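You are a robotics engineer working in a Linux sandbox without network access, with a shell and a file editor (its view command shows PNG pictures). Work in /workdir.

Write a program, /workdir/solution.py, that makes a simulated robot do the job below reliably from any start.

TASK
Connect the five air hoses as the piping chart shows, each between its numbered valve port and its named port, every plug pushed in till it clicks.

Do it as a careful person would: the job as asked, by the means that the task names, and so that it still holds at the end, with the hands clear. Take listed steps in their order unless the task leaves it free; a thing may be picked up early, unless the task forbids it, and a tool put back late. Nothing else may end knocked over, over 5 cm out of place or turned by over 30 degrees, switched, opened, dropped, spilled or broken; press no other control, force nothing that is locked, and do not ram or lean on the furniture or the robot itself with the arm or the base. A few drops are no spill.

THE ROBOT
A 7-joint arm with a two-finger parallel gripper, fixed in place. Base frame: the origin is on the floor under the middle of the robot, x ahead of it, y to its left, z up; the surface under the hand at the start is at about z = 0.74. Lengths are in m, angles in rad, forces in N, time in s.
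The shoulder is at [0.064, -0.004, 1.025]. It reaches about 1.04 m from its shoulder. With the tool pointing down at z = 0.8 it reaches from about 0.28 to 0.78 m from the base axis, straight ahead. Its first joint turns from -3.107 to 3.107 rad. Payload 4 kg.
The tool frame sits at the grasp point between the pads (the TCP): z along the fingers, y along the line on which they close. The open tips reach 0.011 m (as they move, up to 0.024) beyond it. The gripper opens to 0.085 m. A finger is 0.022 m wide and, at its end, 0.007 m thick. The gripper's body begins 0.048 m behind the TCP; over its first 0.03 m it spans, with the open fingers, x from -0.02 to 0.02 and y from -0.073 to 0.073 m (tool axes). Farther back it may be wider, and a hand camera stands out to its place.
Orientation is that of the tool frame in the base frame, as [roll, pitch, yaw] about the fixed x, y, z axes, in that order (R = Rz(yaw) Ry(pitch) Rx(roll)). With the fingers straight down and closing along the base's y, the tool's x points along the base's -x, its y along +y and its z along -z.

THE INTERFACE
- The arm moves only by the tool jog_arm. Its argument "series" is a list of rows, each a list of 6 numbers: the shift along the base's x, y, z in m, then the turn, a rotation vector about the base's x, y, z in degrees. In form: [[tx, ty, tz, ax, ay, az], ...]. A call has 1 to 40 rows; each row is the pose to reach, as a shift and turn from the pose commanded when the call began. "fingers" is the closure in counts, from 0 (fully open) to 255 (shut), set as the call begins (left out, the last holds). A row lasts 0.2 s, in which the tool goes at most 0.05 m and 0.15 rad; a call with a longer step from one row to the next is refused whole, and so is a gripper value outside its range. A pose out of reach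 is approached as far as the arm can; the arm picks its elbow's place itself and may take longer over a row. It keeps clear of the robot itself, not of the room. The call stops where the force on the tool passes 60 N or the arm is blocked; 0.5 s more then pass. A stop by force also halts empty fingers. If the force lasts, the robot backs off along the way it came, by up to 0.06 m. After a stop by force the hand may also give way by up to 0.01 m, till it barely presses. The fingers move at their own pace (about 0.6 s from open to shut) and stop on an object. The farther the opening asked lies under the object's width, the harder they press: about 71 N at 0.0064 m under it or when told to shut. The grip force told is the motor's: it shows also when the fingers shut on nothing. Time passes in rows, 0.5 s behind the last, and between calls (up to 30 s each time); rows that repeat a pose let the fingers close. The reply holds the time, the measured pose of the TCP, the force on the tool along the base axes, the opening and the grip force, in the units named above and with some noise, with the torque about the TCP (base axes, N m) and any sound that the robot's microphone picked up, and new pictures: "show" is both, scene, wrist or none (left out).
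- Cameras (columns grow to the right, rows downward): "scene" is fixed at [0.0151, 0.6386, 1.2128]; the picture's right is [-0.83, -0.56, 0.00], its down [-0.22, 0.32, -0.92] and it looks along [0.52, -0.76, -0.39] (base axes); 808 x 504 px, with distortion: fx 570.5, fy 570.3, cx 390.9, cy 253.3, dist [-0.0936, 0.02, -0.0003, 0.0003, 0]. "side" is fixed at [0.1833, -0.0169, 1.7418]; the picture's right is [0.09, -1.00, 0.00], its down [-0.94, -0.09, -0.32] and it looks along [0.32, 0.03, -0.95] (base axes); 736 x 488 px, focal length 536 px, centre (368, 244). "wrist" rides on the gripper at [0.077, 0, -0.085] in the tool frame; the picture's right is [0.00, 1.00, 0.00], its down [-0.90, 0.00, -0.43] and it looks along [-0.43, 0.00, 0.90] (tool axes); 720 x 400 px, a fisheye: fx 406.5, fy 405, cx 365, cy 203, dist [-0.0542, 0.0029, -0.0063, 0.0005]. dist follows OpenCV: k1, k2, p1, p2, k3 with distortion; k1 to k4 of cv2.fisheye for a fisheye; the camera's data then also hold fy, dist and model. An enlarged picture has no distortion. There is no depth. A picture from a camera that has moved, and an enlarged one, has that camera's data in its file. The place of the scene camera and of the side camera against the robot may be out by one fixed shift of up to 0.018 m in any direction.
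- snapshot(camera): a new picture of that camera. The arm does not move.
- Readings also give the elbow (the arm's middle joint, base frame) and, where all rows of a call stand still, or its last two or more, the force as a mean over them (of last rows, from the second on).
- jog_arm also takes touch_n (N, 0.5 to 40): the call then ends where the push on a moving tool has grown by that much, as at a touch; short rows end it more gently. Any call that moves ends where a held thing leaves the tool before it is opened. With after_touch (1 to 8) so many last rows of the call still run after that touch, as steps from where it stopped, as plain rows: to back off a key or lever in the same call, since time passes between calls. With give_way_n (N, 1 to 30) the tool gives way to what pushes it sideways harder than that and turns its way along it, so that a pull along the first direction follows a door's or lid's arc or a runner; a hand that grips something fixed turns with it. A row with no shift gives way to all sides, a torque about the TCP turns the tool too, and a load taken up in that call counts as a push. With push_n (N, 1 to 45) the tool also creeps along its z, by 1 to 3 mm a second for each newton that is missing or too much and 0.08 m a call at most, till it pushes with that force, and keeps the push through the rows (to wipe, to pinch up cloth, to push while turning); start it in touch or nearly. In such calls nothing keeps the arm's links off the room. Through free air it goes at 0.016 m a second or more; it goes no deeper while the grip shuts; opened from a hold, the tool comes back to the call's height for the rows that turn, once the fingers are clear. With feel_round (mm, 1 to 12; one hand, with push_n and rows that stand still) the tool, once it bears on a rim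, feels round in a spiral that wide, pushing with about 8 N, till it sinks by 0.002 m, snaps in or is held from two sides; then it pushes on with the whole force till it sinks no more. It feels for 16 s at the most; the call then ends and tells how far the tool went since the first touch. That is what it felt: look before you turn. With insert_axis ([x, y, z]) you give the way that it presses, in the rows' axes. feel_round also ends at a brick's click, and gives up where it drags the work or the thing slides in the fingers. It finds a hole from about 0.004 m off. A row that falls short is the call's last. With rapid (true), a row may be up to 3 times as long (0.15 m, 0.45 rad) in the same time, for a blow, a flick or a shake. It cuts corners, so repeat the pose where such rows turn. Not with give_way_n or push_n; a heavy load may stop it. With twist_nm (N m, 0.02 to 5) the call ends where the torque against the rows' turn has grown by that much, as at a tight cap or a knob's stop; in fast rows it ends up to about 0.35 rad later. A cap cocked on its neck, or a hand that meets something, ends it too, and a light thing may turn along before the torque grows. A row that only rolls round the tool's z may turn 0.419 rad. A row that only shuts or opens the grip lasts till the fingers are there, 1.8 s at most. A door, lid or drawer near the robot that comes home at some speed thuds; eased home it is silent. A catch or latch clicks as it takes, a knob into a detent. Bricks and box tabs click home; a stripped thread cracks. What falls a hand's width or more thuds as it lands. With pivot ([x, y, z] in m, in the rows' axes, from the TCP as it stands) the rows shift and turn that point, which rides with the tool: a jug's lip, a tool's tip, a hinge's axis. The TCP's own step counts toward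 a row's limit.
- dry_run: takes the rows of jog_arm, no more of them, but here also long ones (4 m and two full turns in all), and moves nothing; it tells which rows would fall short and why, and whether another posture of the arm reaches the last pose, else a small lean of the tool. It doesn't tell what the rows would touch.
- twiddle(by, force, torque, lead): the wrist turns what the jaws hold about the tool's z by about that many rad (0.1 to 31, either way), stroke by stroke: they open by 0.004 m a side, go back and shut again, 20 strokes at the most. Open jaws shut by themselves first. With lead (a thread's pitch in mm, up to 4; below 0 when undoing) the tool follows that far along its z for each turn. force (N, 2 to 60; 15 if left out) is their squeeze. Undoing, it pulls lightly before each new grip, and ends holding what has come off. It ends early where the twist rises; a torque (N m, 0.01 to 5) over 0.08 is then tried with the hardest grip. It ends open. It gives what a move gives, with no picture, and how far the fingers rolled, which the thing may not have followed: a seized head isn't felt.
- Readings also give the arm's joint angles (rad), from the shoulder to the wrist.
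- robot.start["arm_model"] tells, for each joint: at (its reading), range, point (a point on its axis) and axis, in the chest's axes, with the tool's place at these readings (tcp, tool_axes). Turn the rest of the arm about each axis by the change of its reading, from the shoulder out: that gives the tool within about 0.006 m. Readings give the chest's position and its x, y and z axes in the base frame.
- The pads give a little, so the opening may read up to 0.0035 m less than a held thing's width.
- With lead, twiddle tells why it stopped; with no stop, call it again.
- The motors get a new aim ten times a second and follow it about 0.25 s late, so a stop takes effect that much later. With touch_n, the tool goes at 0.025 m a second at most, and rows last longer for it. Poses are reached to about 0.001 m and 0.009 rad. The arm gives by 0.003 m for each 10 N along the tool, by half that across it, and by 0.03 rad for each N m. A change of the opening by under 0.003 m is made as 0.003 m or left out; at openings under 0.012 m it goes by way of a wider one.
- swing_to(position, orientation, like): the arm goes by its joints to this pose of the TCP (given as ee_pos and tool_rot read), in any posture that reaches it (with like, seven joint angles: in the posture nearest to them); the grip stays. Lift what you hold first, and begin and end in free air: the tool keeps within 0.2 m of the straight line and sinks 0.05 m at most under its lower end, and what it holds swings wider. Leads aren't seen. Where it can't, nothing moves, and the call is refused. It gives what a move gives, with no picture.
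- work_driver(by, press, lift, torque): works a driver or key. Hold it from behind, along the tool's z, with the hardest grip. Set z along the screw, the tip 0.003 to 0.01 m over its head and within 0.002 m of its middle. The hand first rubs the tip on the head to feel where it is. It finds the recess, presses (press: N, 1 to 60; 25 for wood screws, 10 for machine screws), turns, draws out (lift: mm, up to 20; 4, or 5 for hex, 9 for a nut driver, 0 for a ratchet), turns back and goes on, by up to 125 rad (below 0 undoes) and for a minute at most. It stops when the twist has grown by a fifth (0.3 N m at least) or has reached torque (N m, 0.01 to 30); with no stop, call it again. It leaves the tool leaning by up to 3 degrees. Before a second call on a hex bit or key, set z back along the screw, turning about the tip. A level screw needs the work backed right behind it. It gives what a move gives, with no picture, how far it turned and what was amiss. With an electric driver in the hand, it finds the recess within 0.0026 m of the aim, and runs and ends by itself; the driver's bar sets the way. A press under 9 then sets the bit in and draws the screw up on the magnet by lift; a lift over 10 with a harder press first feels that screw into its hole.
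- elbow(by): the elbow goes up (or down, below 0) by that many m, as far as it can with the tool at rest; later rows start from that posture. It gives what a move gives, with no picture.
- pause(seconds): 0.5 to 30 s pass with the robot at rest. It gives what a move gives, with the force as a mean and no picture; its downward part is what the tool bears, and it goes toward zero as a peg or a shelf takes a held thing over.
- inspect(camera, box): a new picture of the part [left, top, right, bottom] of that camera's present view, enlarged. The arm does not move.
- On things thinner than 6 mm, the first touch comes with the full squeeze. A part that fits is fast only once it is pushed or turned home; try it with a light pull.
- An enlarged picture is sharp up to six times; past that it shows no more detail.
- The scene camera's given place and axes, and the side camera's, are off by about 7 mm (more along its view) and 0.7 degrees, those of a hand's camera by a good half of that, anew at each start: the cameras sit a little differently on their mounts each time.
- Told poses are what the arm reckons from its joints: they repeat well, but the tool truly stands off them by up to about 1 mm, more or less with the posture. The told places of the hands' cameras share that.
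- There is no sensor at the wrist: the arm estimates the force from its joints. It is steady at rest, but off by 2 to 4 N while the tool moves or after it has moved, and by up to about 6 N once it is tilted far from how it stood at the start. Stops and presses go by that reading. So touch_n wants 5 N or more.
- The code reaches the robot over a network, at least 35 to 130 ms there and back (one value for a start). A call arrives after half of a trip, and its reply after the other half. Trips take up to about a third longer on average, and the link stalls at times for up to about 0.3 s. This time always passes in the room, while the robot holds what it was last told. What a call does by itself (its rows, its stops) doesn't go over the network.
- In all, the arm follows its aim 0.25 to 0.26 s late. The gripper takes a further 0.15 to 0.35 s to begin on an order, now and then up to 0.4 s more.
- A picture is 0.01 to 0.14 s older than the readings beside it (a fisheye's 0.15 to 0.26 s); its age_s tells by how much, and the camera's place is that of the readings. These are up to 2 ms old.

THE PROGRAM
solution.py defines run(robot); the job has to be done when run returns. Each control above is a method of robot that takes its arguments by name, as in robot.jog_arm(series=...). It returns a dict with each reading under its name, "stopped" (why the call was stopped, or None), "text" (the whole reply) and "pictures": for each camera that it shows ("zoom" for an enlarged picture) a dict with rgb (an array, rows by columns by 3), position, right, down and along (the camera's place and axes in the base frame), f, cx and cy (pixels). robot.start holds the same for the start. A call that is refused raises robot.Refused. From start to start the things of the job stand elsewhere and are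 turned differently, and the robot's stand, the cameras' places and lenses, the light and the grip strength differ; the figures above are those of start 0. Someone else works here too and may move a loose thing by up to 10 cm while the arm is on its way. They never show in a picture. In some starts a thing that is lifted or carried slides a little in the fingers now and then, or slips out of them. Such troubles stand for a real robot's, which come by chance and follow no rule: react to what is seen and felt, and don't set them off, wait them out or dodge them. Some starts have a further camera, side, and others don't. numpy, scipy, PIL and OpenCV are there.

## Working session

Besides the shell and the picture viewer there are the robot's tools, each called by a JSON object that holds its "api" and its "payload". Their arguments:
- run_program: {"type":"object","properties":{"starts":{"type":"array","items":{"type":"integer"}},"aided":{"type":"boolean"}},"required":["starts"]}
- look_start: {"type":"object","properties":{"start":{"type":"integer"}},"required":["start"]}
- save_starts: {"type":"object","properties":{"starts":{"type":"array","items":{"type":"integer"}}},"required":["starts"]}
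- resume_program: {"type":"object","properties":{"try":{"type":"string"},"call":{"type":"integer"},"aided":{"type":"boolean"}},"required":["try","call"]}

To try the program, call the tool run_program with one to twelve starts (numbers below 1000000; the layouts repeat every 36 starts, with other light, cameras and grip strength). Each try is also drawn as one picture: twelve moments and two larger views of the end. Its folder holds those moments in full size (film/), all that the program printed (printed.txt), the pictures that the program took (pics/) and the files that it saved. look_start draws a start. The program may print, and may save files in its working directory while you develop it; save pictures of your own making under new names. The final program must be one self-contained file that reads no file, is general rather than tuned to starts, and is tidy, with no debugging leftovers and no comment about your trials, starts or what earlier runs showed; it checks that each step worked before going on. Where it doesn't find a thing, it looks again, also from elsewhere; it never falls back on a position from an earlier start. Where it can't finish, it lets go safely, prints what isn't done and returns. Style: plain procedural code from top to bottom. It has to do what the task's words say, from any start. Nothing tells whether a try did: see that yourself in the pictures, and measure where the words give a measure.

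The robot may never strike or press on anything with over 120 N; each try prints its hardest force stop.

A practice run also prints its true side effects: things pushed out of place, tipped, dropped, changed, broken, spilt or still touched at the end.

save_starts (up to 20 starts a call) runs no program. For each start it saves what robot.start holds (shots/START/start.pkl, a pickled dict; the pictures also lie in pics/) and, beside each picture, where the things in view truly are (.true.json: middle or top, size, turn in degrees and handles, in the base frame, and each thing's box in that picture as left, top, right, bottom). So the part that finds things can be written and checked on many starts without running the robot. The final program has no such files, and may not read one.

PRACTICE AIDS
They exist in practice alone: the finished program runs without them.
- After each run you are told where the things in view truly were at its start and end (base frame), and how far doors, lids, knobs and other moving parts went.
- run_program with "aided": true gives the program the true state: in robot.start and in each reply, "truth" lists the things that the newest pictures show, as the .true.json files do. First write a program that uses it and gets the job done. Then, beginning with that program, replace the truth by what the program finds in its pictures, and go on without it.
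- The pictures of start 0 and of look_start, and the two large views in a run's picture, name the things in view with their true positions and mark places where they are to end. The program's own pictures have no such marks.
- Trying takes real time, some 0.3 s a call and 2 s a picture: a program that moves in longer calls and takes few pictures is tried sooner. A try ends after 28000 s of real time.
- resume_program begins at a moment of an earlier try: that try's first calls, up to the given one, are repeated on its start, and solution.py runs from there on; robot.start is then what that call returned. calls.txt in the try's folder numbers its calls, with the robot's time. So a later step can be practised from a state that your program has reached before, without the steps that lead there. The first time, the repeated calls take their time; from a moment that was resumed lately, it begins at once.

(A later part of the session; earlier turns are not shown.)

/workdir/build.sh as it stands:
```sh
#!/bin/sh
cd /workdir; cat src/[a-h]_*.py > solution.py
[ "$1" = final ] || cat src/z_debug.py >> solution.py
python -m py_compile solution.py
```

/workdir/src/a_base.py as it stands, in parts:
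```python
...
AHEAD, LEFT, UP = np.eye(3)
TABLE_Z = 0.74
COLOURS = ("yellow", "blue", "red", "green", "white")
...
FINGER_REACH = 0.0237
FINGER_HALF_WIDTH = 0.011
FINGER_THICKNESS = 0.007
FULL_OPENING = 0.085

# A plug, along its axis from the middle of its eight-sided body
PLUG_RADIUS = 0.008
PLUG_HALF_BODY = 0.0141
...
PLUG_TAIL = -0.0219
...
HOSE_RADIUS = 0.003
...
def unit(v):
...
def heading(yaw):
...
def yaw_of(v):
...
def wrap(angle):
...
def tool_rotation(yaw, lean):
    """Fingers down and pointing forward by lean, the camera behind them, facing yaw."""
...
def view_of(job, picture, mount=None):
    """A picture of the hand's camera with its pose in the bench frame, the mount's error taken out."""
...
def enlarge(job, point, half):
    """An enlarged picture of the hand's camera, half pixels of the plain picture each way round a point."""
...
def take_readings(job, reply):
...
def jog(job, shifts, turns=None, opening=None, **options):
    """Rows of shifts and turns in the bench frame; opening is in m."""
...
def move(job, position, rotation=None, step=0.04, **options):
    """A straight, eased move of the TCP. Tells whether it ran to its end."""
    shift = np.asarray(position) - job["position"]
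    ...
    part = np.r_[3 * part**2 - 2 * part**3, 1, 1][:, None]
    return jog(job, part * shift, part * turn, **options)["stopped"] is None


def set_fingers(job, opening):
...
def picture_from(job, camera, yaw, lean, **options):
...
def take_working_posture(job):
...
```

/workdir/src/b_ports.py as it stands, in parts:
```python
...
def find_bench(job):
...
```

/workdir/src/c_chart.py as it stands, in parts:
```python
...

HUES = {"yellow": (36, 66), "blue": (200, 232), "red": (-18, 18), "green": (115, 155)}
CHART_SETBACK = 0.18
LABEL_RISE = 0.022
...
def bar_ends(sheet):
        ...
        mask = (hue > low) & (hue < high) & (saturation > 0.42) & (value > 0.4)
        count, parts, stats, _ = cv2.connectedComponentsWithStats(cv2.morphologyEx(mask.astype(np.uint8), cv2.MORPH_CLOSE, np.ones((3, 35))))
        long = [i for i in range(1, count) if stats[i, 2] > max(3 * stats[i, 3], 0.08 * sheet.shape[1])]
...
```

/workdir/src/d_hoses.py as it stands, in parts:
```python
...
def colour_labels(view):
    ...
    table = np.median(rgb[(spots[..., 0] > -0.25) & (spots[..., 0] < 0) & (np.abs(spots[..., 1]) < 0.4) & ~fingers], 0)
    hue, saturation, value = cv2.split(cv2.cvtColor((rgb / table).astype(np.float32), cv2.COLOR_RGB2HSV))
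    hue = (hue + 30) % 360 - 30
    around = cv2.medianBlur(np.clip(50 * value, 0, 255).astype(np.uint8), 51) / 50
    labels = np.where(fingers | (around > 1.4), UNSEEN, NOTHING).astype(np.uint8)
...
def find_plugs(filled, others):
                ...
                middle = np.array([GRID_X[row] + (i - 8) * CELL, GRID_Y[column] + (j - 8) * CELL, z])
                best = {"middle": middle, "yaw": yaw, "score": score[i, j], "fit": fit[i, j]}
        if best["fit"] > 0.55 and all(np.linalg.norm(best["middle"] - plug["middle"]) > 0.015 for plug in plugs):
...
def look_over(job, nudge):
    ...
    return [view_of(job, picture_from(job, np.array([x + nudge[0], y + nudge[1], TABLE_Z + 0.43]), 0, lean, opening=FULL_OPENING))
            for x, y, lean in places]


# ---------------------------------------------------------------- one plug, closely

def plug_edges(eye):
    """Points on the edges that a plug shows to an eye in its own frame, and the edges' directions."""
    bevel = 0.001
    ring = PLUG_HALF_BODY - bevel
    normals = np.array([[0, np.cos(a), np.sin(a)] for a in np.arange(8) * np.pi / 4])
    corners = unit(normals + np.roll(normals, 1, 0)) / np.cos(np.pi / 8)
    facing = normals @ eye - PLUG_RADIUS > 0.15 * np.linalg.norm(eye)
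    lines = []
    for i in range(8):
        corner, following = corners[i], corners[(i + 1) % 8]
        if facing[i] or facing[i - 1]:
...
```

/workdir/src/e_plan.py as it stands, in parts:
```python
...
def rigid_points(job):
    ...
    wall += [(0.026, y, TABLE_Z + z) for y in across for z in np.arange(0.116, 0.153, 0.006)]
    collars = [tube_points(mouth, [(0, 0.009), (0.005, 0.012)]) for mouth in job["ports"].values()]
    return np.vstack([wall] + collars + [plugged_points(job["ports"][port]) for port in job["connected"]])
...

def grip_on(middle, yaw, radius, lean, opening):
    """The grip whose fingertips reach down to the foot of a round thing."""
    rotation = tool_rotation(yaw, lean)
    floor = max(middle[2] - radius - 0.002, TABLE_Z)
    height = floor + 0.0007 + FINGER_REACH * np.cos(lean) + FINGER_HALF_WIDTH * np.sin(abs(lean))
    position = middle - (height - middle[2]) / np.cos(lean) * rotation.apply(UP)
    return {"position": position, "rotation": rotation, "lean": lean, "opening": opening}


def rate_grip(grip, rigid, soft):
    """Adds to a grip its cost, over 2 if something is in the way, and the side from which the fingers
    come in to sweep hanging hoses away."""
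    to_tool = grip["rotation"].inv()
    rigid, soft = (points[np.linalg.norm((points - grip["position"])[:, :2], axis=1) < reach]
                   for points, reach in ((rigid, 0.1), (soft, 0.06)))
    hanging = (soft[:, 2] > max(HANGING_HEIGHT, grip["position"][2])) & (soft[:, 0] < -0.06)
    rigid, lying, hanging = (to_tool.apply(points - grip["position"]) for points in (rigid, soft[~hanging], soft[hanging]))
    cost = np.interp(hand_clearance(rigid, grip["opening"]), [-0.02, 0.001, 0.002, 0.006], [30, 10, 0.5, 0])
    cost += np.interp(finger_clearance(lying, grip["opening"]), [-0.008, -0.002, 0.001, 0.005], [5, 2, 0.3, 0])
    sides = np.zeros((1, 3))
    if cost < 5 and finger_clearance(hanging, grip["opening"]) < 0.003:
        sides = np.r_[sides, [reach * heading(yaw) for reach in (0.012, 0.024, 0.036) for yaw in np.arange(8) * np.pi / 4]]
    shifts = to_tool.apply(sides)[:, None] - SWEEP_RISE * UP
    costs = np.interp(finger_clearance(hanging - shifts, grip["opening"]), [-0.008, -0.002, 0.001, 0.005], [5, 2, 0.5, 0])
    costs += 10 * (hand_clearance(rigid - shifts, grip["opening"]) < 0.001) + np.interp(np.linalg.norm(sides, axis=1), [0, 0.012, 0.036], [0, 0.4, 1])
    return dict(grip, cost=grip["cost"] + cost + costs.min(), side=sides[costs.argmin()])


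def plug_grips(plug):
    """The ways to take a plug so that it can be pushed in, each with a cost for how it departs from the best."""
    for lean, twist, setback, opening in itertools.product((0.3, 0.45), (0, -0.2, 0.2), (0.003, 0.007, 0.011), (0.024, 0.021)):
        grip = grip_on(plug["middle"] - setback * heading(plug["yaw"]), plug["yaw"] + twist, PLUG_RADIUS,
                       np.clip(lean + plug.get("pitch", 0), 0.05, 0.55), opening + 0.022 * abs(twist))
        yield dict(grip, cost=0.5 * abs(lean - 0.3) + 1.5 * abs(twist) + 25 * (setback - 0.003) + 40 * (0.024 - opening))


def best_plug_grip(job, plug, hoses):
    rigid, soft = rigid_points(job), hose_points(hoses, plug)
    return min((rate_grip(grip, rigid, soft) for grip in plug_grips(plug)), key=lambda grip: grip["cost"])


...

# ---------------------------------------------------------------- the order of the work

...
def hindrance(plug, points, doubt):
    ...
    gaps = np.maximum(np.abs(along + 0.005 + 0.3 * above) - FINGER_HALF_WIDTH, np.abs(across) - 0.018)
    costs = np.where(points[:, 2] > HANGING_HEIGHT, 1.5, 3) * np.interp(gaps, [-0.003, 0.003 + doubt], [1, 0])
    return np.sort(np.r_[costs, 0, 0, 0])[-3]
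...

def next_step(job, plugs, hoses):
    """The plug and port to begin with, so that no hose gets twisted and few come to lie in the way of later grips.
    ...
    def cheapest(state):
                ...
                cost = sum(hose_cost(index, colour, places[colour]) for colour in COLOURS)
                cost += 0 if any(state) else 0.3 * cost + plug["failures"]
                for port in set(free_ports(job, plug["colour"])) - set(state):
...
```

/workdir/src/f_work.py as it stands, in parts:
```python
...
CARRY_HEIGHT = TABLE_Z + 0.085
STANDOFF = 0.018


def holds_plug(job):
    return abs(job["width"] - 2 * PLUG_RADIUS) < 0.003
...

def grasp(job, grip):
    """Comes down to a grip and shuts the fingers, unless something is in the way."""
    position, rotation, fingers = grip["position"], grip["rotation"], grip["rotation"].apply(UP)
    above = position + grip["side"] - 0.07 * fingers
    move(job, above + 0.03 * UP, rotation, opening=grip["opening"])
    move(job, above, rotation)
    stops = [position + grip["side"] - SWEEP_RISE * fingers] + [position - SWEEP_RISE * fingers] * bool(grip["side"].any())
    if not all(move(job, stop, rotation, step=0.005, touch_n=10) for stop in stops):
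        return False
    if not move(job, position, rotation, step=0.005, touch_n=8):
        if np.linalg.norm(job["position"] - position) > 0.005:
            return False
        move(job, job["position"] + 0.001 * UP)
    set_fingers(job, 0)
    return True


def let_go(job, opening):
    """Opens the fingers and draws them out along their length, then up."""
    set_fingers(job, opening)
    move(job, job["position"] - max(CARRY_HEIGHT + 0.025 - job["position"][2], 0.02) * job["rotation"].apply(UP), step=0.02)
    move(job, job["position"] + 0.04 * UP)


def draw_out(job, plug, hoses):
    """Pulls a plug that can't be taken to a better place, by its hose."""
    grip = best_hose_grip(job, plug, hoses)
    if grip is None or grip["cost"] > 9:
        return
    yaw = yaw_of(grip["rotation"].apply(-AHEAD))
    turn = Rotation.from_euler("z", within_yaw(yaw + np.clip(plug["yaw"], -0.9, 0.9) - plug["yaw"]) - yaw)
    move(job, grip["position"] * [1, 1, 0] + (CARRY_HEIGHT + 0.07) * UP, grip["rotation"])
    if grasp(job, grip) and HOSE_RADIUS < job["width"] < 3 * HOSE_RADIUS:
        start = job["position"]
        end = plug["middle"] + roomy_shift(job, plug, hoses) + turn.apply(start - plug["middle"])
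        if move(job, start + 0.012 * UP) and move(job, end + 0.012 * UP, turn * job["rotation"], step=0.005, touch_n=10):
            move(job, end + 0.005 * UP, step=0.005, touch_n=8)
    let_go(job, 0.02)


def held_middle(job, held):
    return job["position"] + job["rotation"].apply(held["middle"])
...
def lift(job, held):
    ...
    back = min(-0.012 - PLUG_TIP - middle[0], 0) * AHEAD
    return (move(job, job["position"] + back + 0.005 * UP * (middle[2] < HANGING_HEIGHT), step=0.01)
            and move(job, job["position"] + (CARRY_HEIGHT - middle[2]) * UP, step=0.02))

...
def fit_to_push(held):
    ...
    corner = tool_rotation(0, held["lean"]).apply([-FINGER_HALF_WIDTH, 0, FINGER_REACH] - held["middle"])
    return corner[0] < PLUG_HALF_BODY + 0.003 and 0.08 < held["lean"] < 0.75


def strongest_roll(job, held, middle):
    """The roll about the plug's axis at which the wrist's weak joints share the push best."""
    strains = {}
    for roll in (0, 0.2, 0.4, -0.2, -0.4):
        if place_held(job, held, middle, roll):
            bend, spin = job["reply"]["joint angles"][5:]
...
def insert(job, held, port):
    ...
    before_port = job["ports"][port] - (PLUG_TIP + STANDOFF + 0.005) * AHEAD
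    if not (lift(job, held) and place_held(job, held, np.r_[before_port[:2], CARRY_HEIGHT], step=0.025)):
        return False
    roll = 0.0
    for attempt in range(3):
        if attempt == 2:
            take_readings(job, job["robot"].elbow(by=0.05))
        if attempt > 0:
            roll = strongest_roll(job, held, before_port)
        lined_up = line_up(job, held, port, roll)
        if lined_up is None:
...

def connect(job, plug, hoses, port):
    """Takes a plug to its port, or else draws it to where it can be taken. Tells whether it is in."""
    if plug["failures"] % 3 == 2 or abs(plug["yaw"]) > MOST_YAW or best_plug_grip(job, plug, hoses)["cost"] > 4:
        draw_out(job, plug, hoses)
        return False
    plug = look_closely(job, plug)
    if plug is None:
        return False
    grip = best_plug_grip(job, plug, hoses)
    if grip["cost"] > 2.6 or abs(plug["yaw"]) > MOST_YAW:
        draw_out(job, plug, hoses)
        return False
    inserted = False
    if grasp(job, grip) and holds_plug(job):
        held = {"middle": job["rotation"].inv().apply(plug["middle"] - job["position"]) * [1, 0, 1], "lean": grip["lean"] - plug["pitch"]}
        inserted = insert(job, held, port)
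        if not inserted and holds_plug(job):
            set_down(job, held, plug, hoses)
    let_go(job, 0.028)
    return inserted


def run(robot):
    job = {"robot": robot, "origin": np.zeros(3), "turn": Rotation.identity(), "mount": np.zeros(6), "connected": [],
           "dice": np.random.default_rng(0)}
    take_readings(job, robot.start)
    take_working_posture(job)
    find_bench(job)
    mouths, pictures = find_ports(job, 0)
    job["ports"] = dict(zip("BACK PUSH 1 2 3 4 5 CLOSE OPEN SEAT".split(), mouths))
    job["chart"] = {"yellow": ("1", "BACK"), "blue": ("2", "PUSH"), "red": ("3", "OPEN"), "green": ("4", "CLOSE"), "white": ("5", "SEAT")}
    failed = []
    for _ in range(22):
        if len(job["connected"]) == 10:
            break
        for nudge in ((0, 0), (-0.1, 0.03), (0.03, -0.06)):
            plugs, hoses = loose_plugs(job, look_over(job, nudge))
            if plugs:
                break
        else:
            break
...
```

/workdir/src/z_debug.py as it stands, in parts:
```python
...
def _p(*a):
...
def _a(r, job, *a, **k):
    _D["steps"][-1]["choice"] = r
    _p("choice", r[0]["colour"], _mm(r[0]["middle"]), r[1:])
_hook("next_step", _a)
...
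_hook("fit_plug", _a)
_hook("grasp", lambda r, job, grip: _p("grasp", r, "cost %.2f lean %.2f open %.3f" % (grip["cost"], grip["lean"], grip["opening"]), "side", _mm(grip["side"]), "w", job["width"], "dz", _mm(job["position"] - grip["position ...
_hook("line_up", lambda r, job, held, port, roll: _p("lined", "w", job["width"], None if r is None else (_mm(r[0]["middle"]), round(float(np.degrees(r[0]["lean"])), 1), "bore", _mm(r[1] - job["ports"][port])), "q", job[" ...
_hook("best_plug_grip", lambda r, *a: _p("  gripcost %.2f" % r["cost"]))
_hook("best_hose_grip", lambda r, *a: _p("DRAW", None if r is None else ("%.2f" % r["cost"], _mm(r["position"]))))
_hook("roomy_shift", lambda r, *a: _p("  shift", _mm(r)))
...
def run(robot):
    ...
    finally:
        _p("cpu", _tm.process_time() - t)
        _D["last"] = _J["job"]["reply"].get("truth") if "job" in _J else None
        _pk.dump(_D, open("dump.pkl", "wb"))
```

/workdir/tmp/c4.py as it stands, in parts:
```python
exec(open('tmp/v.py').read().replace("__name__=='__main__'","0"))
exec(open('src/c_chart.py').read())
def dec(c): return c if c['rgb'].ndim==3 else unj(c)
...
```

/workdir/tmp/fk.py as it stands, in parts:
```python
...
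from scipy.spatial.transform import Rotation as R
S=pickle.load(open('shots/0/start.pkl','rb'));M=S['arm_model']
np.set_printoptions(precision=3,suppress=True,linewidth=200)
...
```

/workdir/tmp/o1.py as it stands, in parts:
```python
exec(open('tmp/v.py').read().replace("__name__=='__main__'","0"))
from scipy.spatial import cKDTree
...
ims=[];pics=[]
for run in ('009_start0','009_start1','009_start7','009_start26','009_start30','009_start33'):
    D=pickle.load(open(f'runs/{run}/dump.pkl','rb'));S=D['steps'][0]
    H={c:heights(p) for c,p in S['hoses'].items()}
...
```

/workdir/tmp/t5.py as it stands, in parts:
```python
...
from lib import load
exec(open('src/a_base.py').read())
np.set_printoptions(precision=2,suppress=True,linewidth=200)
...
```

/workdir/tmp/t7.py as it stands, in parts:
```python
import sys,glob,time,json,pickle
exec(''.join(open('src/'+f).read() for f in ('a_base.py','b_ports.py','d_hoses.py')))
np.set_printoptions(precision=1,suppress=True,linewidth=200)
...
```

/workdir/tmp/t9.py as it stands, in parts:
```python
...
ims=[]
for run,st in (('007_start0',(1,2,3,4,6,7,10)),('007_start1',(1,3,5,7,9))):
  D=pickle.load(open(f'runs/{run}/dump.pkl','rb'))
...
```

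View /workdir/tmp/a.png

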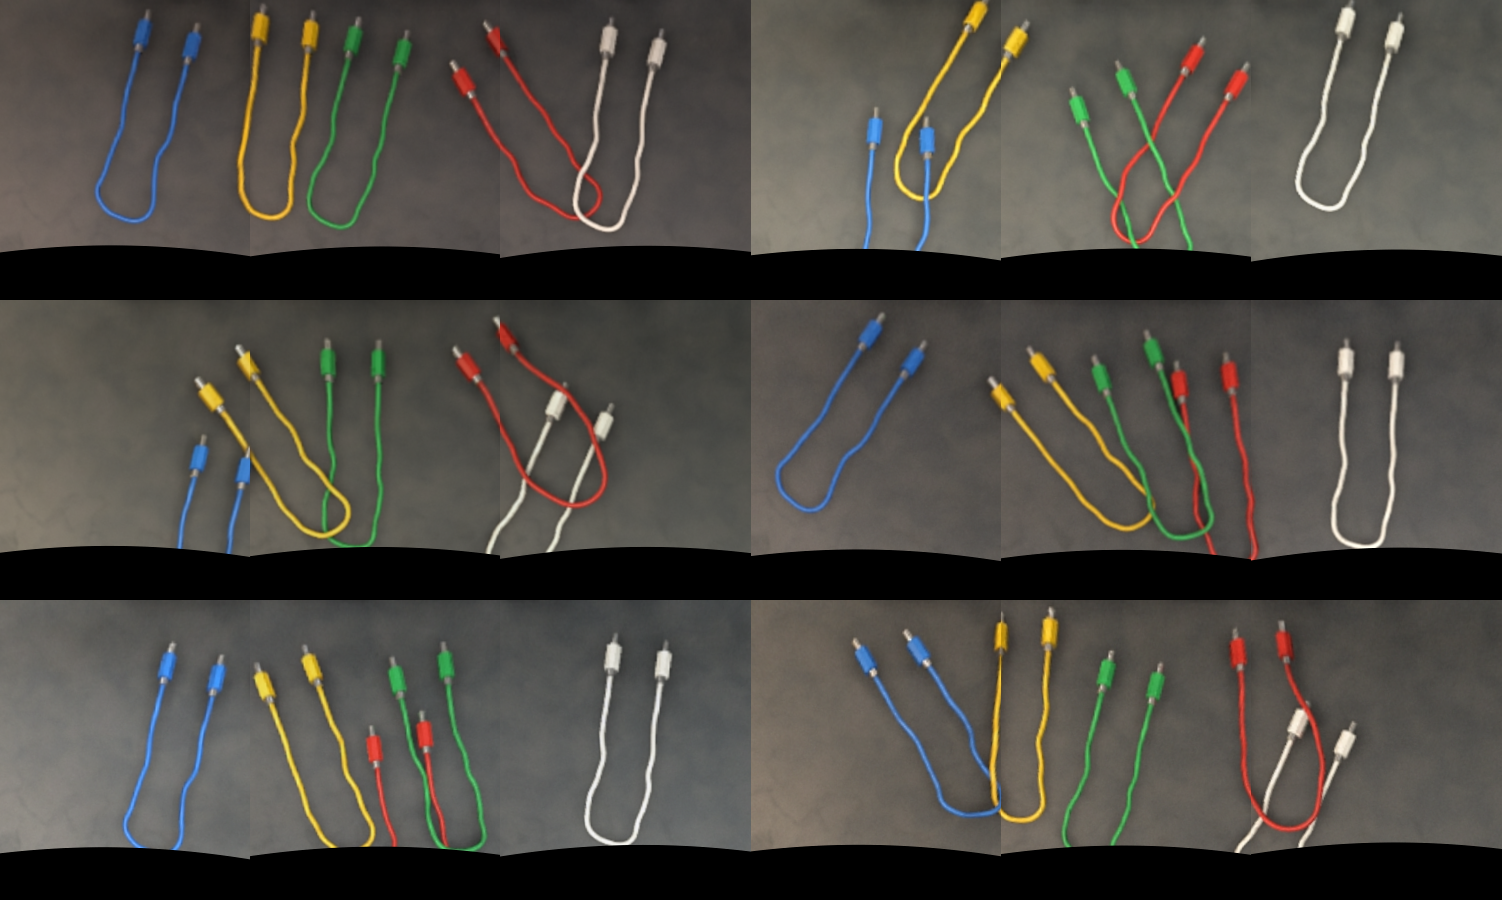

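```bash
cd /workdir && cp -r src src_old009 && python - <<'EOF'
import re
# ---- base
s=open('src/a_base.py').read()
s=s.replace('''    """A straight, eased move of the TCP. Tells whether it ran to its end."""''','''    """A straight, eased move of the TCP. Tells whether it arrived."""''')
s=s.replace('''    return jog(job, part * shift, part * turn, **options)["stopped"] is None
''','''    return jog(job, part * shift, part * turn, **options)["stopped"] is None and np.linalg.norm(job["position"] - position) < 0.006
''')
s=s.replace('''FULL_OPENING = 0.085
''','''FULL_OPENING = 0.085
WRIST_TO_TCP = 0.313
LEAST_WRIST_REACH = 0.255
''')
open('src/a_base.py','w').write(s)
# ---- hoses
s=open('src/d_hoses.py').read()
s=s.replace('''HUES = {"yellow": (36, 66), "blue": (200, 232), "red": (-18, 18), "green": (115, 155)}
''','')
s=s.replace('''    hue, saturation, value = cv2.split(cv2.cvtColor((rgb / table).astype(np.float32), cv2.COLOR_RGB2HSV))
    hue = (hue + 30) % 360 - 30
''','''    hue, saturation, value = hue_saturation_value(rgb / table)
''')
s=s.replace('''            for x, y, lean in places]

''','''            for x, y, lean in places]


def survey(job):
    """The loose plugs and the hoses. Looks again from elsewhere while a plug is missing."""
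    best = None
    for nudge in ((0, 0), (-0.1, 0.03), (0.03, -0.06), (-0.04, 0.1)):
        found = loose_plugs(job, look_over(job, nudge))
        best = found if best is None or len(found[0]) > len(best[0]) else best
        missing = len(job["ports"]) - len(job["connected"]) - len(best[0])
        if not missing or (best[0] and any(nudge)):
            break
    return best

''',1)
open('src/d_hoses.py','w').write(s)

# ---- plan
s=open('src/e_plan.py').read()
s=s.replace('''for mouth in job["ports"].values()]''','''for mouth in job["ports"]]''')
a=s.index('def grip_on('); b=s.index('# ---------------------------------------------------------------- the order of the work')
s=s[:a]+'''def grip_on(middle, yaw, radius, lean, opening):
    """The grip whose fingertips reach down to the foot of a round thing."""
    rotation = tool_rotation(yaw, lean)
    floor = max(middle[2] - radius - 0.002, TABLE_Z)
    height = floor + 0.0007 + FINGER_REACH * np.cos(lean) + FINGER_HALF_WIDTH * np.sin(abs(lean))
    position = middle - (height - middle[2]) / np.cos(lean) * rotation.apply(UP)
    return {"middle": middle, "position": position, "rotation": rotation, "yaw": yaw, "lean": lean, "opening": opening,
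            "slides": np.zeros((1, 3)), "astride": False}


def within_reach(job, grip):
    """Whether the elbow folds far enough for a grip."""
    start = job["robot"].start
    wrist = job["origin"] + job["turn"].apply(grip["position"] - WRIST_TO_TCP * grip["rotation"].apply(UP))
    return np.linalg.norm(wrist - start["chest position"] - start["arm_model"]["point"][1]) > LEAST_WRIST_REACH


def rate_grip(grip, rigid, soft):
    """Adds to a grip its cost, over 2 if something is in the way, and the way in for the fingers.

    They come down to one side and sweep hanging hoses away, and then slide back along the plug and push off what
    lies on it. A grip that is astride may leave a hanging hose between them.
    """
    to_tool, opening = grip["rotation"].inv(), grip["opening"]
    rigid, soft = (points[np.linalg.norm((points - grip["position"])[:, :2], axis=1) < reach] for points, reach in ((rigid, 0.13), (soft, 0.12)))
    high = soft[:, 2] > max(HANGING_HEIGHT, grip["position"][2])
    slack = (soft[:, 0] < -0.055) & (not grip["astride"])
    rigid, soft = to_tool.apply(rigid - grip["position"]), to_tool.apply(soft - grip["position"])
    between = grip["astride"] & (np.abs(soft[:, 1]) < opening / 2 - 0.001)
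    lying, hanging, stiff = soft[~high], soft[high & slack], soft[high & ~slack & ~between]

    def cost_at(shifts, hoses):
        return (np.interp(hand_clearance(rigid - shifts[:, None], opening), [-0.02, 0.001, 0.002, 0.006], [30, 10, 0.5, 0])
                + np.interp(finger_clearance(np.r_[hoses, stiff] - shifts[:, None], opening), [-0.008, -0.002, 0.001, 0.005], [5, 2, 0.4, 0]))

    slides, sides = to_tool.apply(grip["slides"]), np.zeros((1, 3))
    costs = np.maximum(cost_at(slides, lying), cost_at(sides, lying[:0])) + np.interp(np.linalg.norm(slides, axis=1), [0, 0.02, 0.06], [0, 0.7, 1.2])
    entry = slides[costs.argmin()] - SWEEP_RISE * UP
    if costs.min() < 6 and finger_clearance(hanging - entry, opening) < 0.003:
        sides = np.r_[sides, [reach * heading(yaw) for reach in (0.012, 0.024, 0.036) for yaw in np.arange(8) * np.pi / 4]]
    sweeps = cost_at(entry + to_tool.apply(sides), hanging) + np.interp(np.linalg.norm(sides, axis=1), [0, 0.012, 0.036], [0, 0.4, 1])
    return dict(grip, cost=grip["cost"] + costs.min() + sweeps.min(), slide=grip["slides"][costs.argmin()], side=sides[sweeps.argmin()])


def plug_grips(plug):
    """The ways to take a plug so that it can be pushed in, each with a cost for how it departs from the best."""
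    axis = heading(plug["yaw"])
    leans = {0.3: 0, 0.45: 0.08, 0.15: 0.3, 0.05: 0.6}
    for lean, twist, setback, opening in itertools.product(leans, (0, -0.2, 0.2), (0.003, 0.007, 0.011), (0.024, 0.021)):
        grip = grip_on(plug["middle"] - setback * axis, plug["yaw"] + twist, PLUG_RADIUS,
                       np.clip(lean + plug["pitch"], 0, 0.55), opening + 0.022 * abs(twist))
        yield dict(grip, cost=leans[lean] + 1.5 * abs(twist) + 25 * (setback - 0.003) + 40 * (0.024 - opening),
                   slides=np.outer([0, 0.02, 0.04, 0.06], axis))


def follow_hose(plug, points):
    """Places along the hose behind a plug, each with its direction towards the plug and its distance from it."""
    way = -heading(plug["yaw"])
    place = plug["middle"] - PLUG_TAIL * way - 0.003 * UP
    points = points[points[:, 2] < plug["middle"][2] + 0.008]
    for distance in np.arange(0.03, 0.1, 0.008):
        ahead = place + 0.008 * way
        near = points[(np.linalg.norm((points - ahead)[:, :2], axis=1) < 0.008) & (np.abs(points[:, 2] - ahead[2]) < 0.008)] - ahead
        if len(near) >= 5:
            ahead = ahead + near.mean(0) - way * (near.mean(0) @ way)
            way = unit((0.016 * way + ahead - place) * [1, 1, 0])
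            yield ahead, yaw_of(-way), distance
        place = ahead


def best_grip(job, grips, rigid, soft, whim=0.0):
    """The cheapest of these grips; whim mixes chance into their costs."""
    best = {"cost": np.inf}
    for grip in sorted((dict(grip, cost=grip["cost"] + whim * job["dice"].random()) for grip in grips), key=lambda grip: grip["cost"]):
        if grip["cost"] < best["cost"] and within_reach(job, grip):
            best = min(best, rate_grip(grip, rigid, soft), key=lambda grip: grip["cost"])
    return best


def best_plug_grip(job, plug, hoses):
    return best_grip(job, plug_grips(plug), rigid_points(job), hose_points(hoses, plug))


def best_drag_grip(job, plug, hoses):
    """The best grip for drawing a plug along the table: on any part of it, or on the hose just behind it."""
    def grips(place, yaw, radius, opening, cost):
        yaw = yaw if abs(yaw) < MOST_YAW else wrap(yaw + np.pi)
        for lean, twist in itertools.product((0.1, -0.15, 0.35, 0.6), (0, -0.35, 0.35)):
            yield dict(grip_on(place, yaw + twist, radius, lean, opening + 0.022 * abs(twist)), cost=cost + 0.5 * abs(lean - 0.1) + abs(twist))

    rigid, whim = rigid_points(job), 0.4 * plug["failures"]
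    on_plug = [dict(grip, astride=astride, cost=grip["cost"] + 0.5 * astride) for setback in (0, -0.016, 0.016, 0.026) for astride in (False, True)
               for grip in grips(plug["middle"] - setback * heading(plug["yaw"]), plug["yaw"], PLUG_RADIUS, 0.026, 10 * abs(setback))]
    best = [best_grip(job, on_plug, rigid, hose_points(hoses, plug), whim)]
    for place, yaw, distance in follow_hose(plug, hoses[plug["colour"]]):
        soft = np.vstack([points[np.linalg.norm(np.cross(points - place, heading(yaw)), axis=1) > 0.007] if colour == plug["colour"] else points
                          for colour, points in hoses.items()])
        if distance > 0.036:
            best.append(best_grip(job, grips(place, yaw, HOSE_RADIUS, 0.018, 0.4 + 15 * distance), rigid, soft, whim))
    return min(best, key=lambda grip: grip["cost"])


'''+s[b:]
a=s.index('def next_step(')
s=s[:a]+'''def crosses(first, second):
    """Whether two hoses touch or cross, as seen from above."""
    masks = [ndimage.binary_dilation(np.histogram2d(*points[:, :2].T, bins=(GRID_X[::2], GRID_Y[::2]))[0] > 2) for points in (first, second)]
    return (masks[0] & masks[1]).sum() > 20


def next_step(job, plugs, hoses):
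    """The plug and port to begin with, so that no hose gets twisted, is left half done or is dragged under the
    ports by another, and few come to lie in the way of later grips.

    A state gives for each of these plugs its port, or None while it is loose.
    """
    crossing = {pair: crosses(*(hoses[colour] for colour in pair)) for pair in itertools.permutations(COLOURS, 2)}

    def end_of(index, port):
        return (plugs[index]["middle"], plugs[index]["yaw"]) if port is None else (job["ports"][port] - PLUG_HALF_BODY * AHEAD, 0)

    @functools.cache
    def hose_cost(index, colour, places):
        plug = plugs[index]
        moved = [port for _, port in places if port is not None]
        loose = [plugs[other] for other, port in places if port is None and colour != plug["colour"]]
        earlier = [port for port in job["chart"][colour] if port in job["connected"]]
        cost = 0.8 * bool(loose and moved + earlier)
        if loose and crossing[plug["colour"], colour]:
            cost += 6 * max(-0.05 - plug["middle"][0], 0) * sum(other["middle"][0] > -0.11 for other in loose)
        if not moved:
            return cost + hindrance(plug, hose_points({colour: hoses[colour]}, plug), 0)
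        ends = [end_of(*place) for place in places] + [end_of(None, port) for port in earlier]
        course = hose_points({colour: hose_course(*ends[0], *ends[-1])}, plug)
        return cost + hindrance(plug, course, 0.025) + sum(crowding(plug, job["ports"][port]) for port in moved)

    @functools.cache
    def way_cost(index, port, places):
        plug, side = plugs[index], job["ports"][port][1]
        cost = 4 * (side - plug["middle"][1])**2
        for other, other_port in places:
            if other != index:
                on_left = np.sign(np.cross(heading(plug["yaw"]) + heading(plugs[other]["yaw"]), plug["middle"] - plugs[other]["middle"])[2])
                cost += np.interp(on_left * (side - end_of(other, other_port)[0][1]), [-0.02, 0.04], [4, 0])
        return cost

    @functools.cache
    def cheapest(state):
        places = {colour: tuple((i, port) for i, port in enumerate(state) if plugs[i]["colour"] == colour) for colour in COLOURS}
        options = []
        for index, plug in enumerate(plugs):
            if state[index] is None:
                cost = sum(hose_cost(index, colour, places[colour]) for colour in COLOURS)
                if set(state) == {None}:
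                    cost += 0.3 * cost + 0.7 * plug["failures"]
                for port in set(free_ports(job, plug["colour"])) - set(state):
                    rest = cheapest(state[:index] + (port,) + state[index + 1:])[0]
                    options.append((cost + way_cost(index, port, places[plug["colour"]]) + rest, index, port))
        return min(options, default=(0, None, None))

    _, index, port = cheapest((None,) * len(plugs))
    return plugs[index], port


def roomy_shift(job, plug, hoses):
    """A shift along the table to where a plug has more room, by choice backwards and through no other hose."""
    points = np.vstack([points[points[:, 2] > TABLE_Z + 0.02] if colour == plug["colour"] else points for colour, points in hoses.items()])
    anchors = [job["ports"][port] for port in job["chart"][plug["colour"]] if port in job["connected"]]
    options = []
    for distance, turn in itertools.product((0.04, 0.06, 0.08, 0.1, 0.13), np.arange(16) * np.pi / 8):
        shift = distance * heading(plug["yaw"] + turn)
        x, y, _ = middle = plug["middle"] + shift
        outside = max(x + 0.085, -0.14 - x, abs(y) - 0.42, 0, *(np.linalg.norm(middle - anchor) - 0.3 for anchor in anchors))
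        cost = sum(weight * hindrance(dict(plug, middle=plug["middle"] + part * shift), points, 0.02) for part, weight in ((0.6, 0.4), (1, 1)))
        options.append((cost + 200 * outside + 0.6 * np.cos(turn) + 6 * distance + 0.4 * job["dice"].random(), shift))
    return min(options, key=lambda option: option[0])[1]
'''
s=s.replace("np.where(points[:, 2] > HANGING_HEIGHT, 1.5, 3)","np.where(points[:, 2] > HANGING_HEIGHT, 1.2, 2.2)")
open('src/e_plan.py','w').write(s)

s=open('src/d_hoses.py').read()
s=s.replace('''best = {"middle": middle, "yaw": yaw, "score"''','''best = {"middle": middle, "yaw": yaw, "pitch": 0.0, "score"''')
open('src/d_hoses.py','w').write(s)

# ---- work
s=open('src/f_work.py').read()
a=s.index('def grasp('); b=s.index('def held_middle(')
s=s[:a]+'''def grasp(job, grip):
    """Comes down to a grip by its way in and shuts the fingers, unless something is in the way."""
    position, rotation, fingers = grip["position"], grip["rotation"], grip["rotation"].apply(UP)
    entry = position + grip["slide"]
    above = entry + grip["side"] - 0.07 * fingers
    move(job, above + 0.04 * UP, rotation, opening=grip["opening"])
    move(job, above, rotation)
    stops = [entry + grip["side"] - SWEEP_RISE * fingers]
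    if grip["side"].any():
        stops.append(entry - SWEEP_RISE * fingers)
    if grip["slide"].any():
        stops += [entry + 0.0015 * UP, position + 0.0015 * UP]
    if not all(move(job, stop, rotation, step=0.005, touch_n=10) for stop in stops):
        return False
    if not move(job, position, rotation, step=0.005, touch_n=8):
        if np.linalg.norm(job["position"] - position) > 0.005:
            return False
        move(job, job["position"] + 0.001 * UP)
    set_fingers(job, 0)
    return True


def let_go(job, opening):
    """Opens the fingers and draws them out along their length, then up. Slackens a hose that hangs on them."""
    set_fingers(job, opening)
    start = job["position"]
    for _ in range(4):
        drawn = start - max(CARRY_HEIGHT + 0.025 - start[2], 0.02) * job["rotation"].apply(UP)
        for place in (drawn, drawn + 0.08 * UP):
            move(job, place, step=0.01, touch_n=10)
            if job["reply"]["stopped"]:
                break
        else:
            return
        start = np.r_[start[:2] + 0.025 * unit(job["force"][:2] + 1e-6), start[2] + 0.01]
        move(job, start, step=0.01, touch_n=20)


def draw_out(job, plug, hoses):
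    """Draws a plug that can't be taken to a better place, and turns it towards the ports."""
    grip = best_drag_grip(job, plug, hoses)
    if grip["cost"] > 9:
        return
    yaw = within_yaw(grip["yaw"] + np.clip(plug["yaw"], -0.6, 0.6) - plug["yaw"])
    rotation = tool_rotation(yaw, min(grip["lean"], 0.2))
    if grasp(job, grip) and HOSE_RADIUS < job["width"] < 3 * PLUG_RADIUS:
        start = job["position"] + 0.004 * UP
        end = plug["middle"] + roomy_shift(job, plug, hoses) + Rotation.from_euler("z", yaw - grip["yaw"]).apply(grip["middle"] - plug["middle"])
        end += (rotation * grip["rotation"].inv()).apply(start - grip["middle"]) + 0.045 * max(grip["lean"] - 0.2, 0) * UP
        for place, turned in ((start + min(-0.05 - plug["middle"][0], 0) * AHEAD, None), (end, rotation)):
            move(job, place, turned, step=0.005, touch_n=7)
            if job["reply"]["stopped"]:
                move(job, job["position"] + 0.3 * (start - job["position"]), step=0.005, touch_n=15)
                break
    let_go(job, 0.024)


'''+s[b:]
s=s.replace('''    return (move(job, job["position"] + back + 0.005 * UP * (middle[2] < HANGING_HEIGHT), step=0.01)
            and move(job, job["position"] + (CARRY_HEIGHT - middle[2]) * UP, step=0.02))''','''    return (move(job, job["position"] + back + 0.005 * UP * (middle[2] < HANGING_HEIGHT), step=0.01)
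            and move(job, job["position"] + (CARRY_HEIGHT - middle[2]) * UP, step=0.02, touch_n=12))''')
s=s.replace("and 0.08 < held[\"lean\"] < 0.75","and -0.05 < held[\"lean\"] < 0.75")
s=s.replace('''def strongest_roll(job, held, middle):''','''def strongest_roll(job, held, middle, most):''')
s=s.replace('''    for roll in (0, 0.2, 0.4, -0.2, -0.4):
        if place_held(job, held, middle, roll):''','''    for roll in most * np.array([0, 0.5, 1, -0.5, -1]):
        if place_held(job, held, middle, roll):''')
s=s.replace('''np.r_[before_port[:2], CARRY_HEIGHT], step=0.025)):
        return False
    roll = 0.0
    for attempt in range(3):
        if attempt == 2:
            take_readings(job, job["robot"].elbow(by=0.05))
        if attempt > 0:
            roll = strongest_roll(job, held, before_port)
''','''np.r_[before_port[:2], CARRY_HEIGHT], step=0.025, touch_n=14)):
        return False
    for most_roll in (0, 0.4, 0.6):
        roll = strongest_roll(job, held, before_port, most_roll) if most_roll else 0
''')
a=s.index('def connect(')
s=s[:a]+'''def connect(job, plug, hoses, port):
    """Takes a plug to its port, or else draws it to where it can be taken. Tells whether it is in."""
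    measured = look_closely(job, plug)
    if measured is None and not plug["failures"]:
        return False
    plug = measured or plug
    grip = best_plug_grip(job, plug, hoses)
    if measured is None or abs(plug["yaw"]) > MOST_YAW or grip["cost"] > GRIP_COST_LIMITS[plug["failures"] % len(GRIP_COST_LIMITS)]:
        draw_out(job, plug, hoses)
        return False
    inserted = False
    if grasp(job, grip) and holds_plug(job):
        held = {"middle": job["rotation"].inv().apply(plug["middle"] - job["position"]) * [1, 0, 1], "lean": grip["lean"] - plug["pitch"]}
        inserted = insert(job, held, port)
        if not inserted and holds_plug(job):
            set_down(job, held, plug, hoses)
    let_go(job, 0.028)
    return inserted


def is_seated(job, port):
    """Whether a look from above shows a plug fully home in this port."""
    middle = job["ports"][port] - PLUG_HALF_BODY * AHEAD
    for yaw, lean in ((0, 0.1), (0.5, 0.2), (-0.5, 0.2)):
        move(job, middle + 0.11 * UP - 0.035 * AHEAD, tool_rotation(yaw, lean), opening=FULL_OPENING)
        found, _, score = fit_plug(enlarge(job, middle, 60), middle, Rotation.identity(), np.array([0.004, 0.0007, 0.0005, 0.4, 0.02, 0.02]))
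        if score > 0.35 and found[0] > middle[0] - 0.002:
            return True
    return False


# ---------------------------------------------------------------- the job

def study_fixture(job):
    """Finds the ports and reads the chart, looking again from elsewhere where that fails. Tells whether it worked."""
    if not (find_bench(job) or find_bench(job)):
        return False
    for nudge in (0, 0.03, -0.04):
        job["ports"], pictures = find_ports(job, nudge)
        if job["ports"] is None:
            continue
        labels = [label_patches([view_of(job, picture) for picture in pictures], mouth) for mouth in job["ports"]]
        for side, lean in ((0, 0.66), (0.06, 0.76), (-0.06, 0.56)):
            job["chart"] = read_chart(view_of(job, picture_from(job, np.array([-0.15, side + nudge, TABLE_Z + 0.41]), 0, lean)), labels)
            if job["chart"]:
                return True
    return False


def connect_hoses(job):
    """Connects plug after plug until all are seen to be home, or nothing more can be done."""
    failed = []
    for _ in range(MOST_ROUNDS):
        plugs, hoses = survey(job)
        for plug in plugs:
            plug["failures"] = sum(np.linalg.norm(plug["middle"] - place) < 0.015 for place in failed)
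        if not plugs:
            return
        plug, port = next_step(job, plugs, hoses)
        if connect(job, plug, hoses, port):
            job["connected"].append(port)
        else:
            failed.append(plug["middle"])
        if len(job["connected"]) == len(job["ports"]):
            job["connected"] = [port for port in sorted(job["connected"]) if is_seated(job, port)]
            if len(job["connected"]) == len(job["ports"]):
                return


def run(robot):
    job = {"robot": robot, "origin": np.zeros(3), "turn": Rotation.identity(), "mount": np.zeros(6),
           "chart": None, "connected": [], "dice": np.random.default_rng(0)}
    take_readings(job, robot.start)
    try:
        take_working_posture(job)
        if study_fixture(job):
            connect_hoses(job)
    except robot.Refused as refusal:
        print("The robot refused a move:", refusal)
        let_go(job, 0.028)
    move(job, job["position"] * [1, 1, 0] + (TABLE_Z + 0.3) * UP)
    if job["chart"] is None:
        print("Not done: no hose is connected, for the ports or the chart could not be made out.")
        return
    open_ends = [f"{colour} hose at its {kind} port" for colour, ports in job["chart"].items()
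                 for kind, port in zip(("valve", "named"), ports) if port not in job["connected"]]
    print("Not done: " + ", ".join(open_ends) if open_ends else "All five hoses are connected.")
'''
s=s.replace('''STANDOFF = 0.018
''','''STANDOFF = 0.018
GRIP_COST_LIMITS = (2.8, 2.8, 0, 2.8, 6, 0)  # by the number of failures at the same place
MOST_ROUNDS = 36
''')
open('src/f_work.py','w').write(s)

s=open('src/z_debug.py').read()
s=s.replace('''_hook("best_hose_grip", lambda r, *a: _p("DRAW", None if r is None else ("%.2f" % r["cost"], _mm(r["position"]))))''','''_hook("best_drag_grip", lambda r, job, plug, hoses: _p("DRAW", "%.2f" % r["cost"], "middle" in r and (_mm(Rotation.from_euler("z", -plug["yaw"]).apply(r["middle"] - plug["middle"])), "astride", r["astride"], "twist %.2f" % (r["yaw"] - plug["yaw"]))))
_hook("read_chart", lambda r, view, labels: (_p("chart", r), _D.setdefault("charts", []).append((_jpg(view), labels))))
_hook("is_seated", lambda r, job, port: _p("SEATED", port, r))''')
s=s.replace('''"side", _mm(grip["side"]),''','''"side", _mm(grip["side"]), "slide", _mm(grip["slide"]),''')
s=s.replace('''_p("choice", r[0]["colour"], _mm(r[0]["middle"]), r[1:])''','''_p("choice", r[0]["colour"], _mm(r[0]["middle"]), "port", r[1], "failures", r[0]["failures"])''')
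s=s.replace('''        _p("cpu", _tm.process_time() - t)''','''        _p("cpu", _tm.process_time() - t)
        print("rounds", sum("choice" in s for s in _D["steps"]), "surveys", len(_D["steps"]))''')
open('src/z_debug.py','w').write(s)
EOF
./build.sh && cat > tmp/v.py <<'EOF'
# v.py rundir [steps]  -> tmp/a.png maps per step
import sys,pickle,types
exec(''.join(open('src/'+f).read() for f in ('a_base.py','b_ports.py','c_chart.py','d_hoses.py','e_plan.py')))
BGR={'yellow':(0,220,255),'blue':(255,120,0),'red':(0,0,255),'green':(0,200,0),'white':(255,255,255)}
def unj(v): return dict(v,rgb=cv2.imdecode(v['rgb'],1))
START=types.SimpleNamespace(start=pickle.load(open('shots/0/start.pkl','rb')))
def load(run):
    D=pickle.load(open(run+'/dump.pkl','rb'))
    for S in D['steps']:
        job=S['job'];job['robot']=START;job['dice']=np.random.default_rng(0)
        if isinstance(job['ports'],dict):
            n=list(job['ports']);job['chart']={c:tuple(n.index(p) for p in v) for c,v in job['chart'].items()}
            job['connected']=[n.index(p) for p in job['connected']];job['ports']=np.array(list(job['ports'].values()))
            if 'choice' in S: S['choice']=(S['choice'][0],n.index(S['choice'][1]))
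        for p in S['plugs']: p.setdefault('pitch',0.0);p.setdefault('failures',0)
    return D
def draw_map(hoses,plugs,ports=None,k=1.1,choice=None,label=''):
    im=np.zeros((int(0.33/CELL*k)+8,int(0.92/CELL*k),3),np.uint8)
    px=lambda p:(int((0.46-p[1])/CELL*k),int(-p[0]/CELL*k)+8)
    A=sorted([(p[2],px(p),c) for c,P in hoses.items() for p in P])
    for z,q,c in A: cv2.rectangle(im,q,(q[0]+1,q[1]+1),tuple(float(j*min(1,0.4+(z-0.74)*14)) for j in BGR[c]),-1)
    for p in plugs: cv2.arrowedLine(im,px(p['middle']),px(p['middle']+0.03*heading(p['yaw'])),(255,0,255),1)
    if ports is not None:
        for m in ports: cv2.circle(im,px(m),3,(160,160,160),1)
    if choice: cv2.line(im,px(choice[0]['middle']),px(ports[choice[1]]),(255,255,0),1)
    cv2.putText(im,label,(3,im.shape[0]-5),0,.5,(255,255,255),1)
    im[:,-1]=90;im[-1]=90
    return im
def grid(ims,c):
    while len(ims)%c: ims.append(ims[0]*0)
    return np.vstack([np.hstack(ims[i:i+c]) for i in range(0,len(ims),c)])
if __name__=='__main__':
    D=load(sys.argv[1])
    st=[int(a) for a in sys.argv[2:]] or range(len(D['steps']))
    ims=[draw_map(D['steps'][i]['hoses'],D['steps'][i]['plugs'],D['steps'][i]['job']['ports'],choice=D['steps'][i].get('choice'),label=str(i)) for i in st]
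    cv2.imwrite('tmp/a.png',grid(ims,3 if len(ims)>4 else 2))
EOF
cat > tmp/t10.py <<'EOF'
exec(open('tmp/v.py').read().replace("__name__=='__main__'","0"))
import time
np.set_printoptions(precision=0,suppress=True)
for run,st in (('009_start33',(0,4,7,8,9,11,14,19,21)),('009_start30',(0,8,9,11,13)),('007_start1',(0,7,9,10))):
  D=load('runs/'+run)
  for i in st:
    S=D['steps'][i];job=S['job']
    t=time.time();p,port=next_step(job,S['plugs'],S['hoses']);t1=time.time()
    print(run,i,p['colour'],p['middle']*1000,port,'%.1fs'%(t1-t))
    for q in S['plugs']:
        t=time.time();g=best_plug_grip(job,q,S['hoses']);t1=time.time()
        if g['cost']>1 or abs(q['yaw'])>MOST_YAW:
            print('    ',q['colour'][0],q['middle'][:2]*1000,'%d°'%np.degrees(q['yaw']),'cost %.1f'%g['cost'],'lean' in g and ('lean %.2f side %d slide %d'%(g['lean'],np.linalg.norm(g['side'])*1000,np.linalg.norm(g['slide'])*1000)),'%.1fs'%(t1-t),end='')
            if g['cost']>2.8 or abs(q['yaw'])>MOST_YAW:
                g=best_drag_grip(job,q,S['hoses'])
                print(' | DRAG %.1f'%g['cost'],Rotation.from_euler('z',-q['yaw']).apply(g['middle']-q['middle'])[:2]*1000,'lean %.2f tw %.2f astride %d side %d'%(g['lean'],g['yaw']-q['yaw'],g['astride'],np.linalg.norm(g['side'])*1000),'shift',roomy_shift(job,q,S['hoses'])[:2]*1000,'%.1fs'%(time.time()-t1),end='')
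            print()
EOF
python tmp/t10.py
```

```text
009_start33 0 yellow [-42.  90. 750.] 2 1.2s
009_start33 4 green [-14.  66. 750.] 5 0.2s
     r [ -20. -126.] -25° cost 45.1 lean 0.15 side 0 slide 0 0.2s | DRAG 1.9 [-26.  -0.] lean 0.60 tw 0.35 astride 0 side 12 shift [-68.  74.] 1.1s
     g [-14.  66.] 35° cost 10.8 lean 0.45 side 0 slide 0 0.3s | DRAG 0.4 [-26.  -0.] lean 0.35 tw 0.00 astride 0 side 0 shift [-106.  -75.] 0.2s
009_start33 7 red [ -14. -128.  748.] 4 0.1s
     y [-16. 124.] 29° cost 55.7 lean 0.45 side 0 slide 0 0.3s | DRAG 7.0 [-62.  -2.] lean 0.10 tw -0.05 astride 0 side 24 shift [-97.  26.] 1.2s
     r [ -14. -128.] -10° cost 32.2 lean 0.45 side 0 slide 0 0.3s | DRAG 5.5 [-69.   8.] lean 0.10 tw -0.14 astride 0 side 24 shift [-82. -57.] 1.2s
009_start33 8 red [ -16. -128.  750.] 4 0.1s
     y [-18. 124.] 29° cost 48.6 lean 0.05 side 0 slide 0 0.2s | DRAG 4.7 [-26.  -0.] lean 0.60 tw -0.35 astride 0 side 12 shift [ -79. -103.] 1.3s
     r [ -16. -128.] -10° cost 27.4 lean 0.45 side 0 slide 0 0.3s | DRAG 3.3 [-69.   9.] lean -0.15 tw -0.15 astride 0 side 24 shift [-82. -57.] 1.4s
009_start33 9 yellow [-18. 124. 750.] 0 0.1s
     y [-18. 124.] 29° cost 47.8 lean 0.05 side 0 slide 0 0.3s | DRAG 5.6 [-26.  -0.] lean 0.60 tw -0.35 astride 0 side 24 shift [ -79. -103.] 1.3s
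     r [-106. -150.] -5° cost 1.3 lean 0.30 side 12 slide 20 0.8s
009_start33 11 red [-268. -192.  750.] 4 0.1s
     y [-16. 116.] 29° cost 57.2 lean 0.05 side 0 slide 0 0.2s | DRAG 7.3 [-46.   0.] lean 0.35 tw -0.02 astride 0 side 24 shift [ -79. -103.] 1.1s
     r [-268. -192.] 110° cost 0.0 lean 0.30 side 0 slide 0 0.0s | DRAG 0.0 [0. 0.] lean 0.10 tw -3.14 astride 0 side 0 shift [130.  -6.] 0.3s
009_start33 14 red [-332. -346.  748.] 4 0.0s
     y [-16. 116.] 29° cost 58.2 lean 0.05 side 0 slide 0 0.3s | DRAG 7.2 [-46.   2.] lean 0.35 tw -0.06 astride 0 side 24 shift [ -79. -103.] 1.1s
     r [-332. -346.] 140° cost 1.2 lean 0.30 side 0 slide 60 0.2s | DRAG 0.7 [-26.   0.] lean -0.15 tw -3.14 astride 0 side 0 shift [130.  11.] 0.4s
     w [-112. -348.] -65° cost 1.5 lean 0.30 side 0 slide 60 0.2s
009_start33 19 yellow [-16. 116. 750.] 0 0.0s
     y [-16. 116.] 29° cost 58.8 lean 0.05 side 0 slide 0 0.3s | DRAG 7.3 [-70.   6.] lean 0.35 tw -0.18 astride 0 side 24 shift [-77.  21.] 1.7s
009_start33 21 yellow [-14. 112. 751.] 0 0.1s
     y [-14. 112.] 25° cost 62.4 lean 0.30 side 0 slide 0 0.3s | DRAG 7.5 [-78.   3.] lean 0.35 tw -0.13 astride 0 side 24 shift [-75.  27.] 1.7s
009_start30 0 green [-82. -82. 750.] 7 1.3s
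     r [-164.  -58.] 10° cost 2.8 lean 0.15 side 0 slide 0 0.1s
009_start30 8 red [-180.    2.  748.] 4 0.1s
     r [-162.  -58.] 14° cost 1.8 lean 0.30 side 12 slide 60 0.2s
009_start30 9 red [-162.  -58.  748.] 8 0.0s
     r [-162.  -58.] 14° cost 1.8 lean 0.30 side 12 slide 60 0.2s
009_start30 11 red [-206.  -26.  750.] 8 0.1s
     r [-198.    0.] -5° cost 1.3 lean 0.15 side 0 slide 40 0.1s
     r [-206.  -26.] 5° cost 1.8 lean 0.05 side 0 slide 60 0.0s
009_start30 13 red [-210.   54.  750.] 4 0.0s
     r [-210.   54.] 14° cost 1.5 lean 0.05 side 0 slide 40 0.1s
007_start1 0 white [ -30. -264.  748.] 6 1.0s
007_start1 7 green [-174.  -10.  748.] 5 0.1s
     y [-30. 108.] 10° cost 20.7 lean 0.45 side 0 slide 0 0.3s | DRAG 1.2 [-26.  -0.] lean 0.35 tw -0.35 astride 1 side 0 shift [-54.  84.] 1.1s
     w [ -32. -264.] -14° cost 12.3 lean 0.45 side 0 slide 0 0.2s | DRAG 0.5 [-26.  -0.] lean 0.60 tw 0.00 astride 0 side 0 shift [-59.  -8.] 0.2s
007_start1 9 green [-174.  -10.  748.] 5 0.0s
     y [-28. 108.] 14° cost 31.2 lean 0.45 side 0 slide 0 0.3s | DRAG 1.2 [-26.  -0.] lean 0.35 tw -0.35 astride 1 side 0 shift [-103.  -79.] 1.5s
007_start1 10 green [-174.  -10.  750.] 5 0.0s
     y [-24. 104.] 14° cost 41.2 lean 0.45 side 0 slide 0 0.3s | DRAG 1.3 [-16.  -0.] lean 0.60 tw -0.35 astride 1 side 0 shift [-103.  -79.] 1.3s
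```

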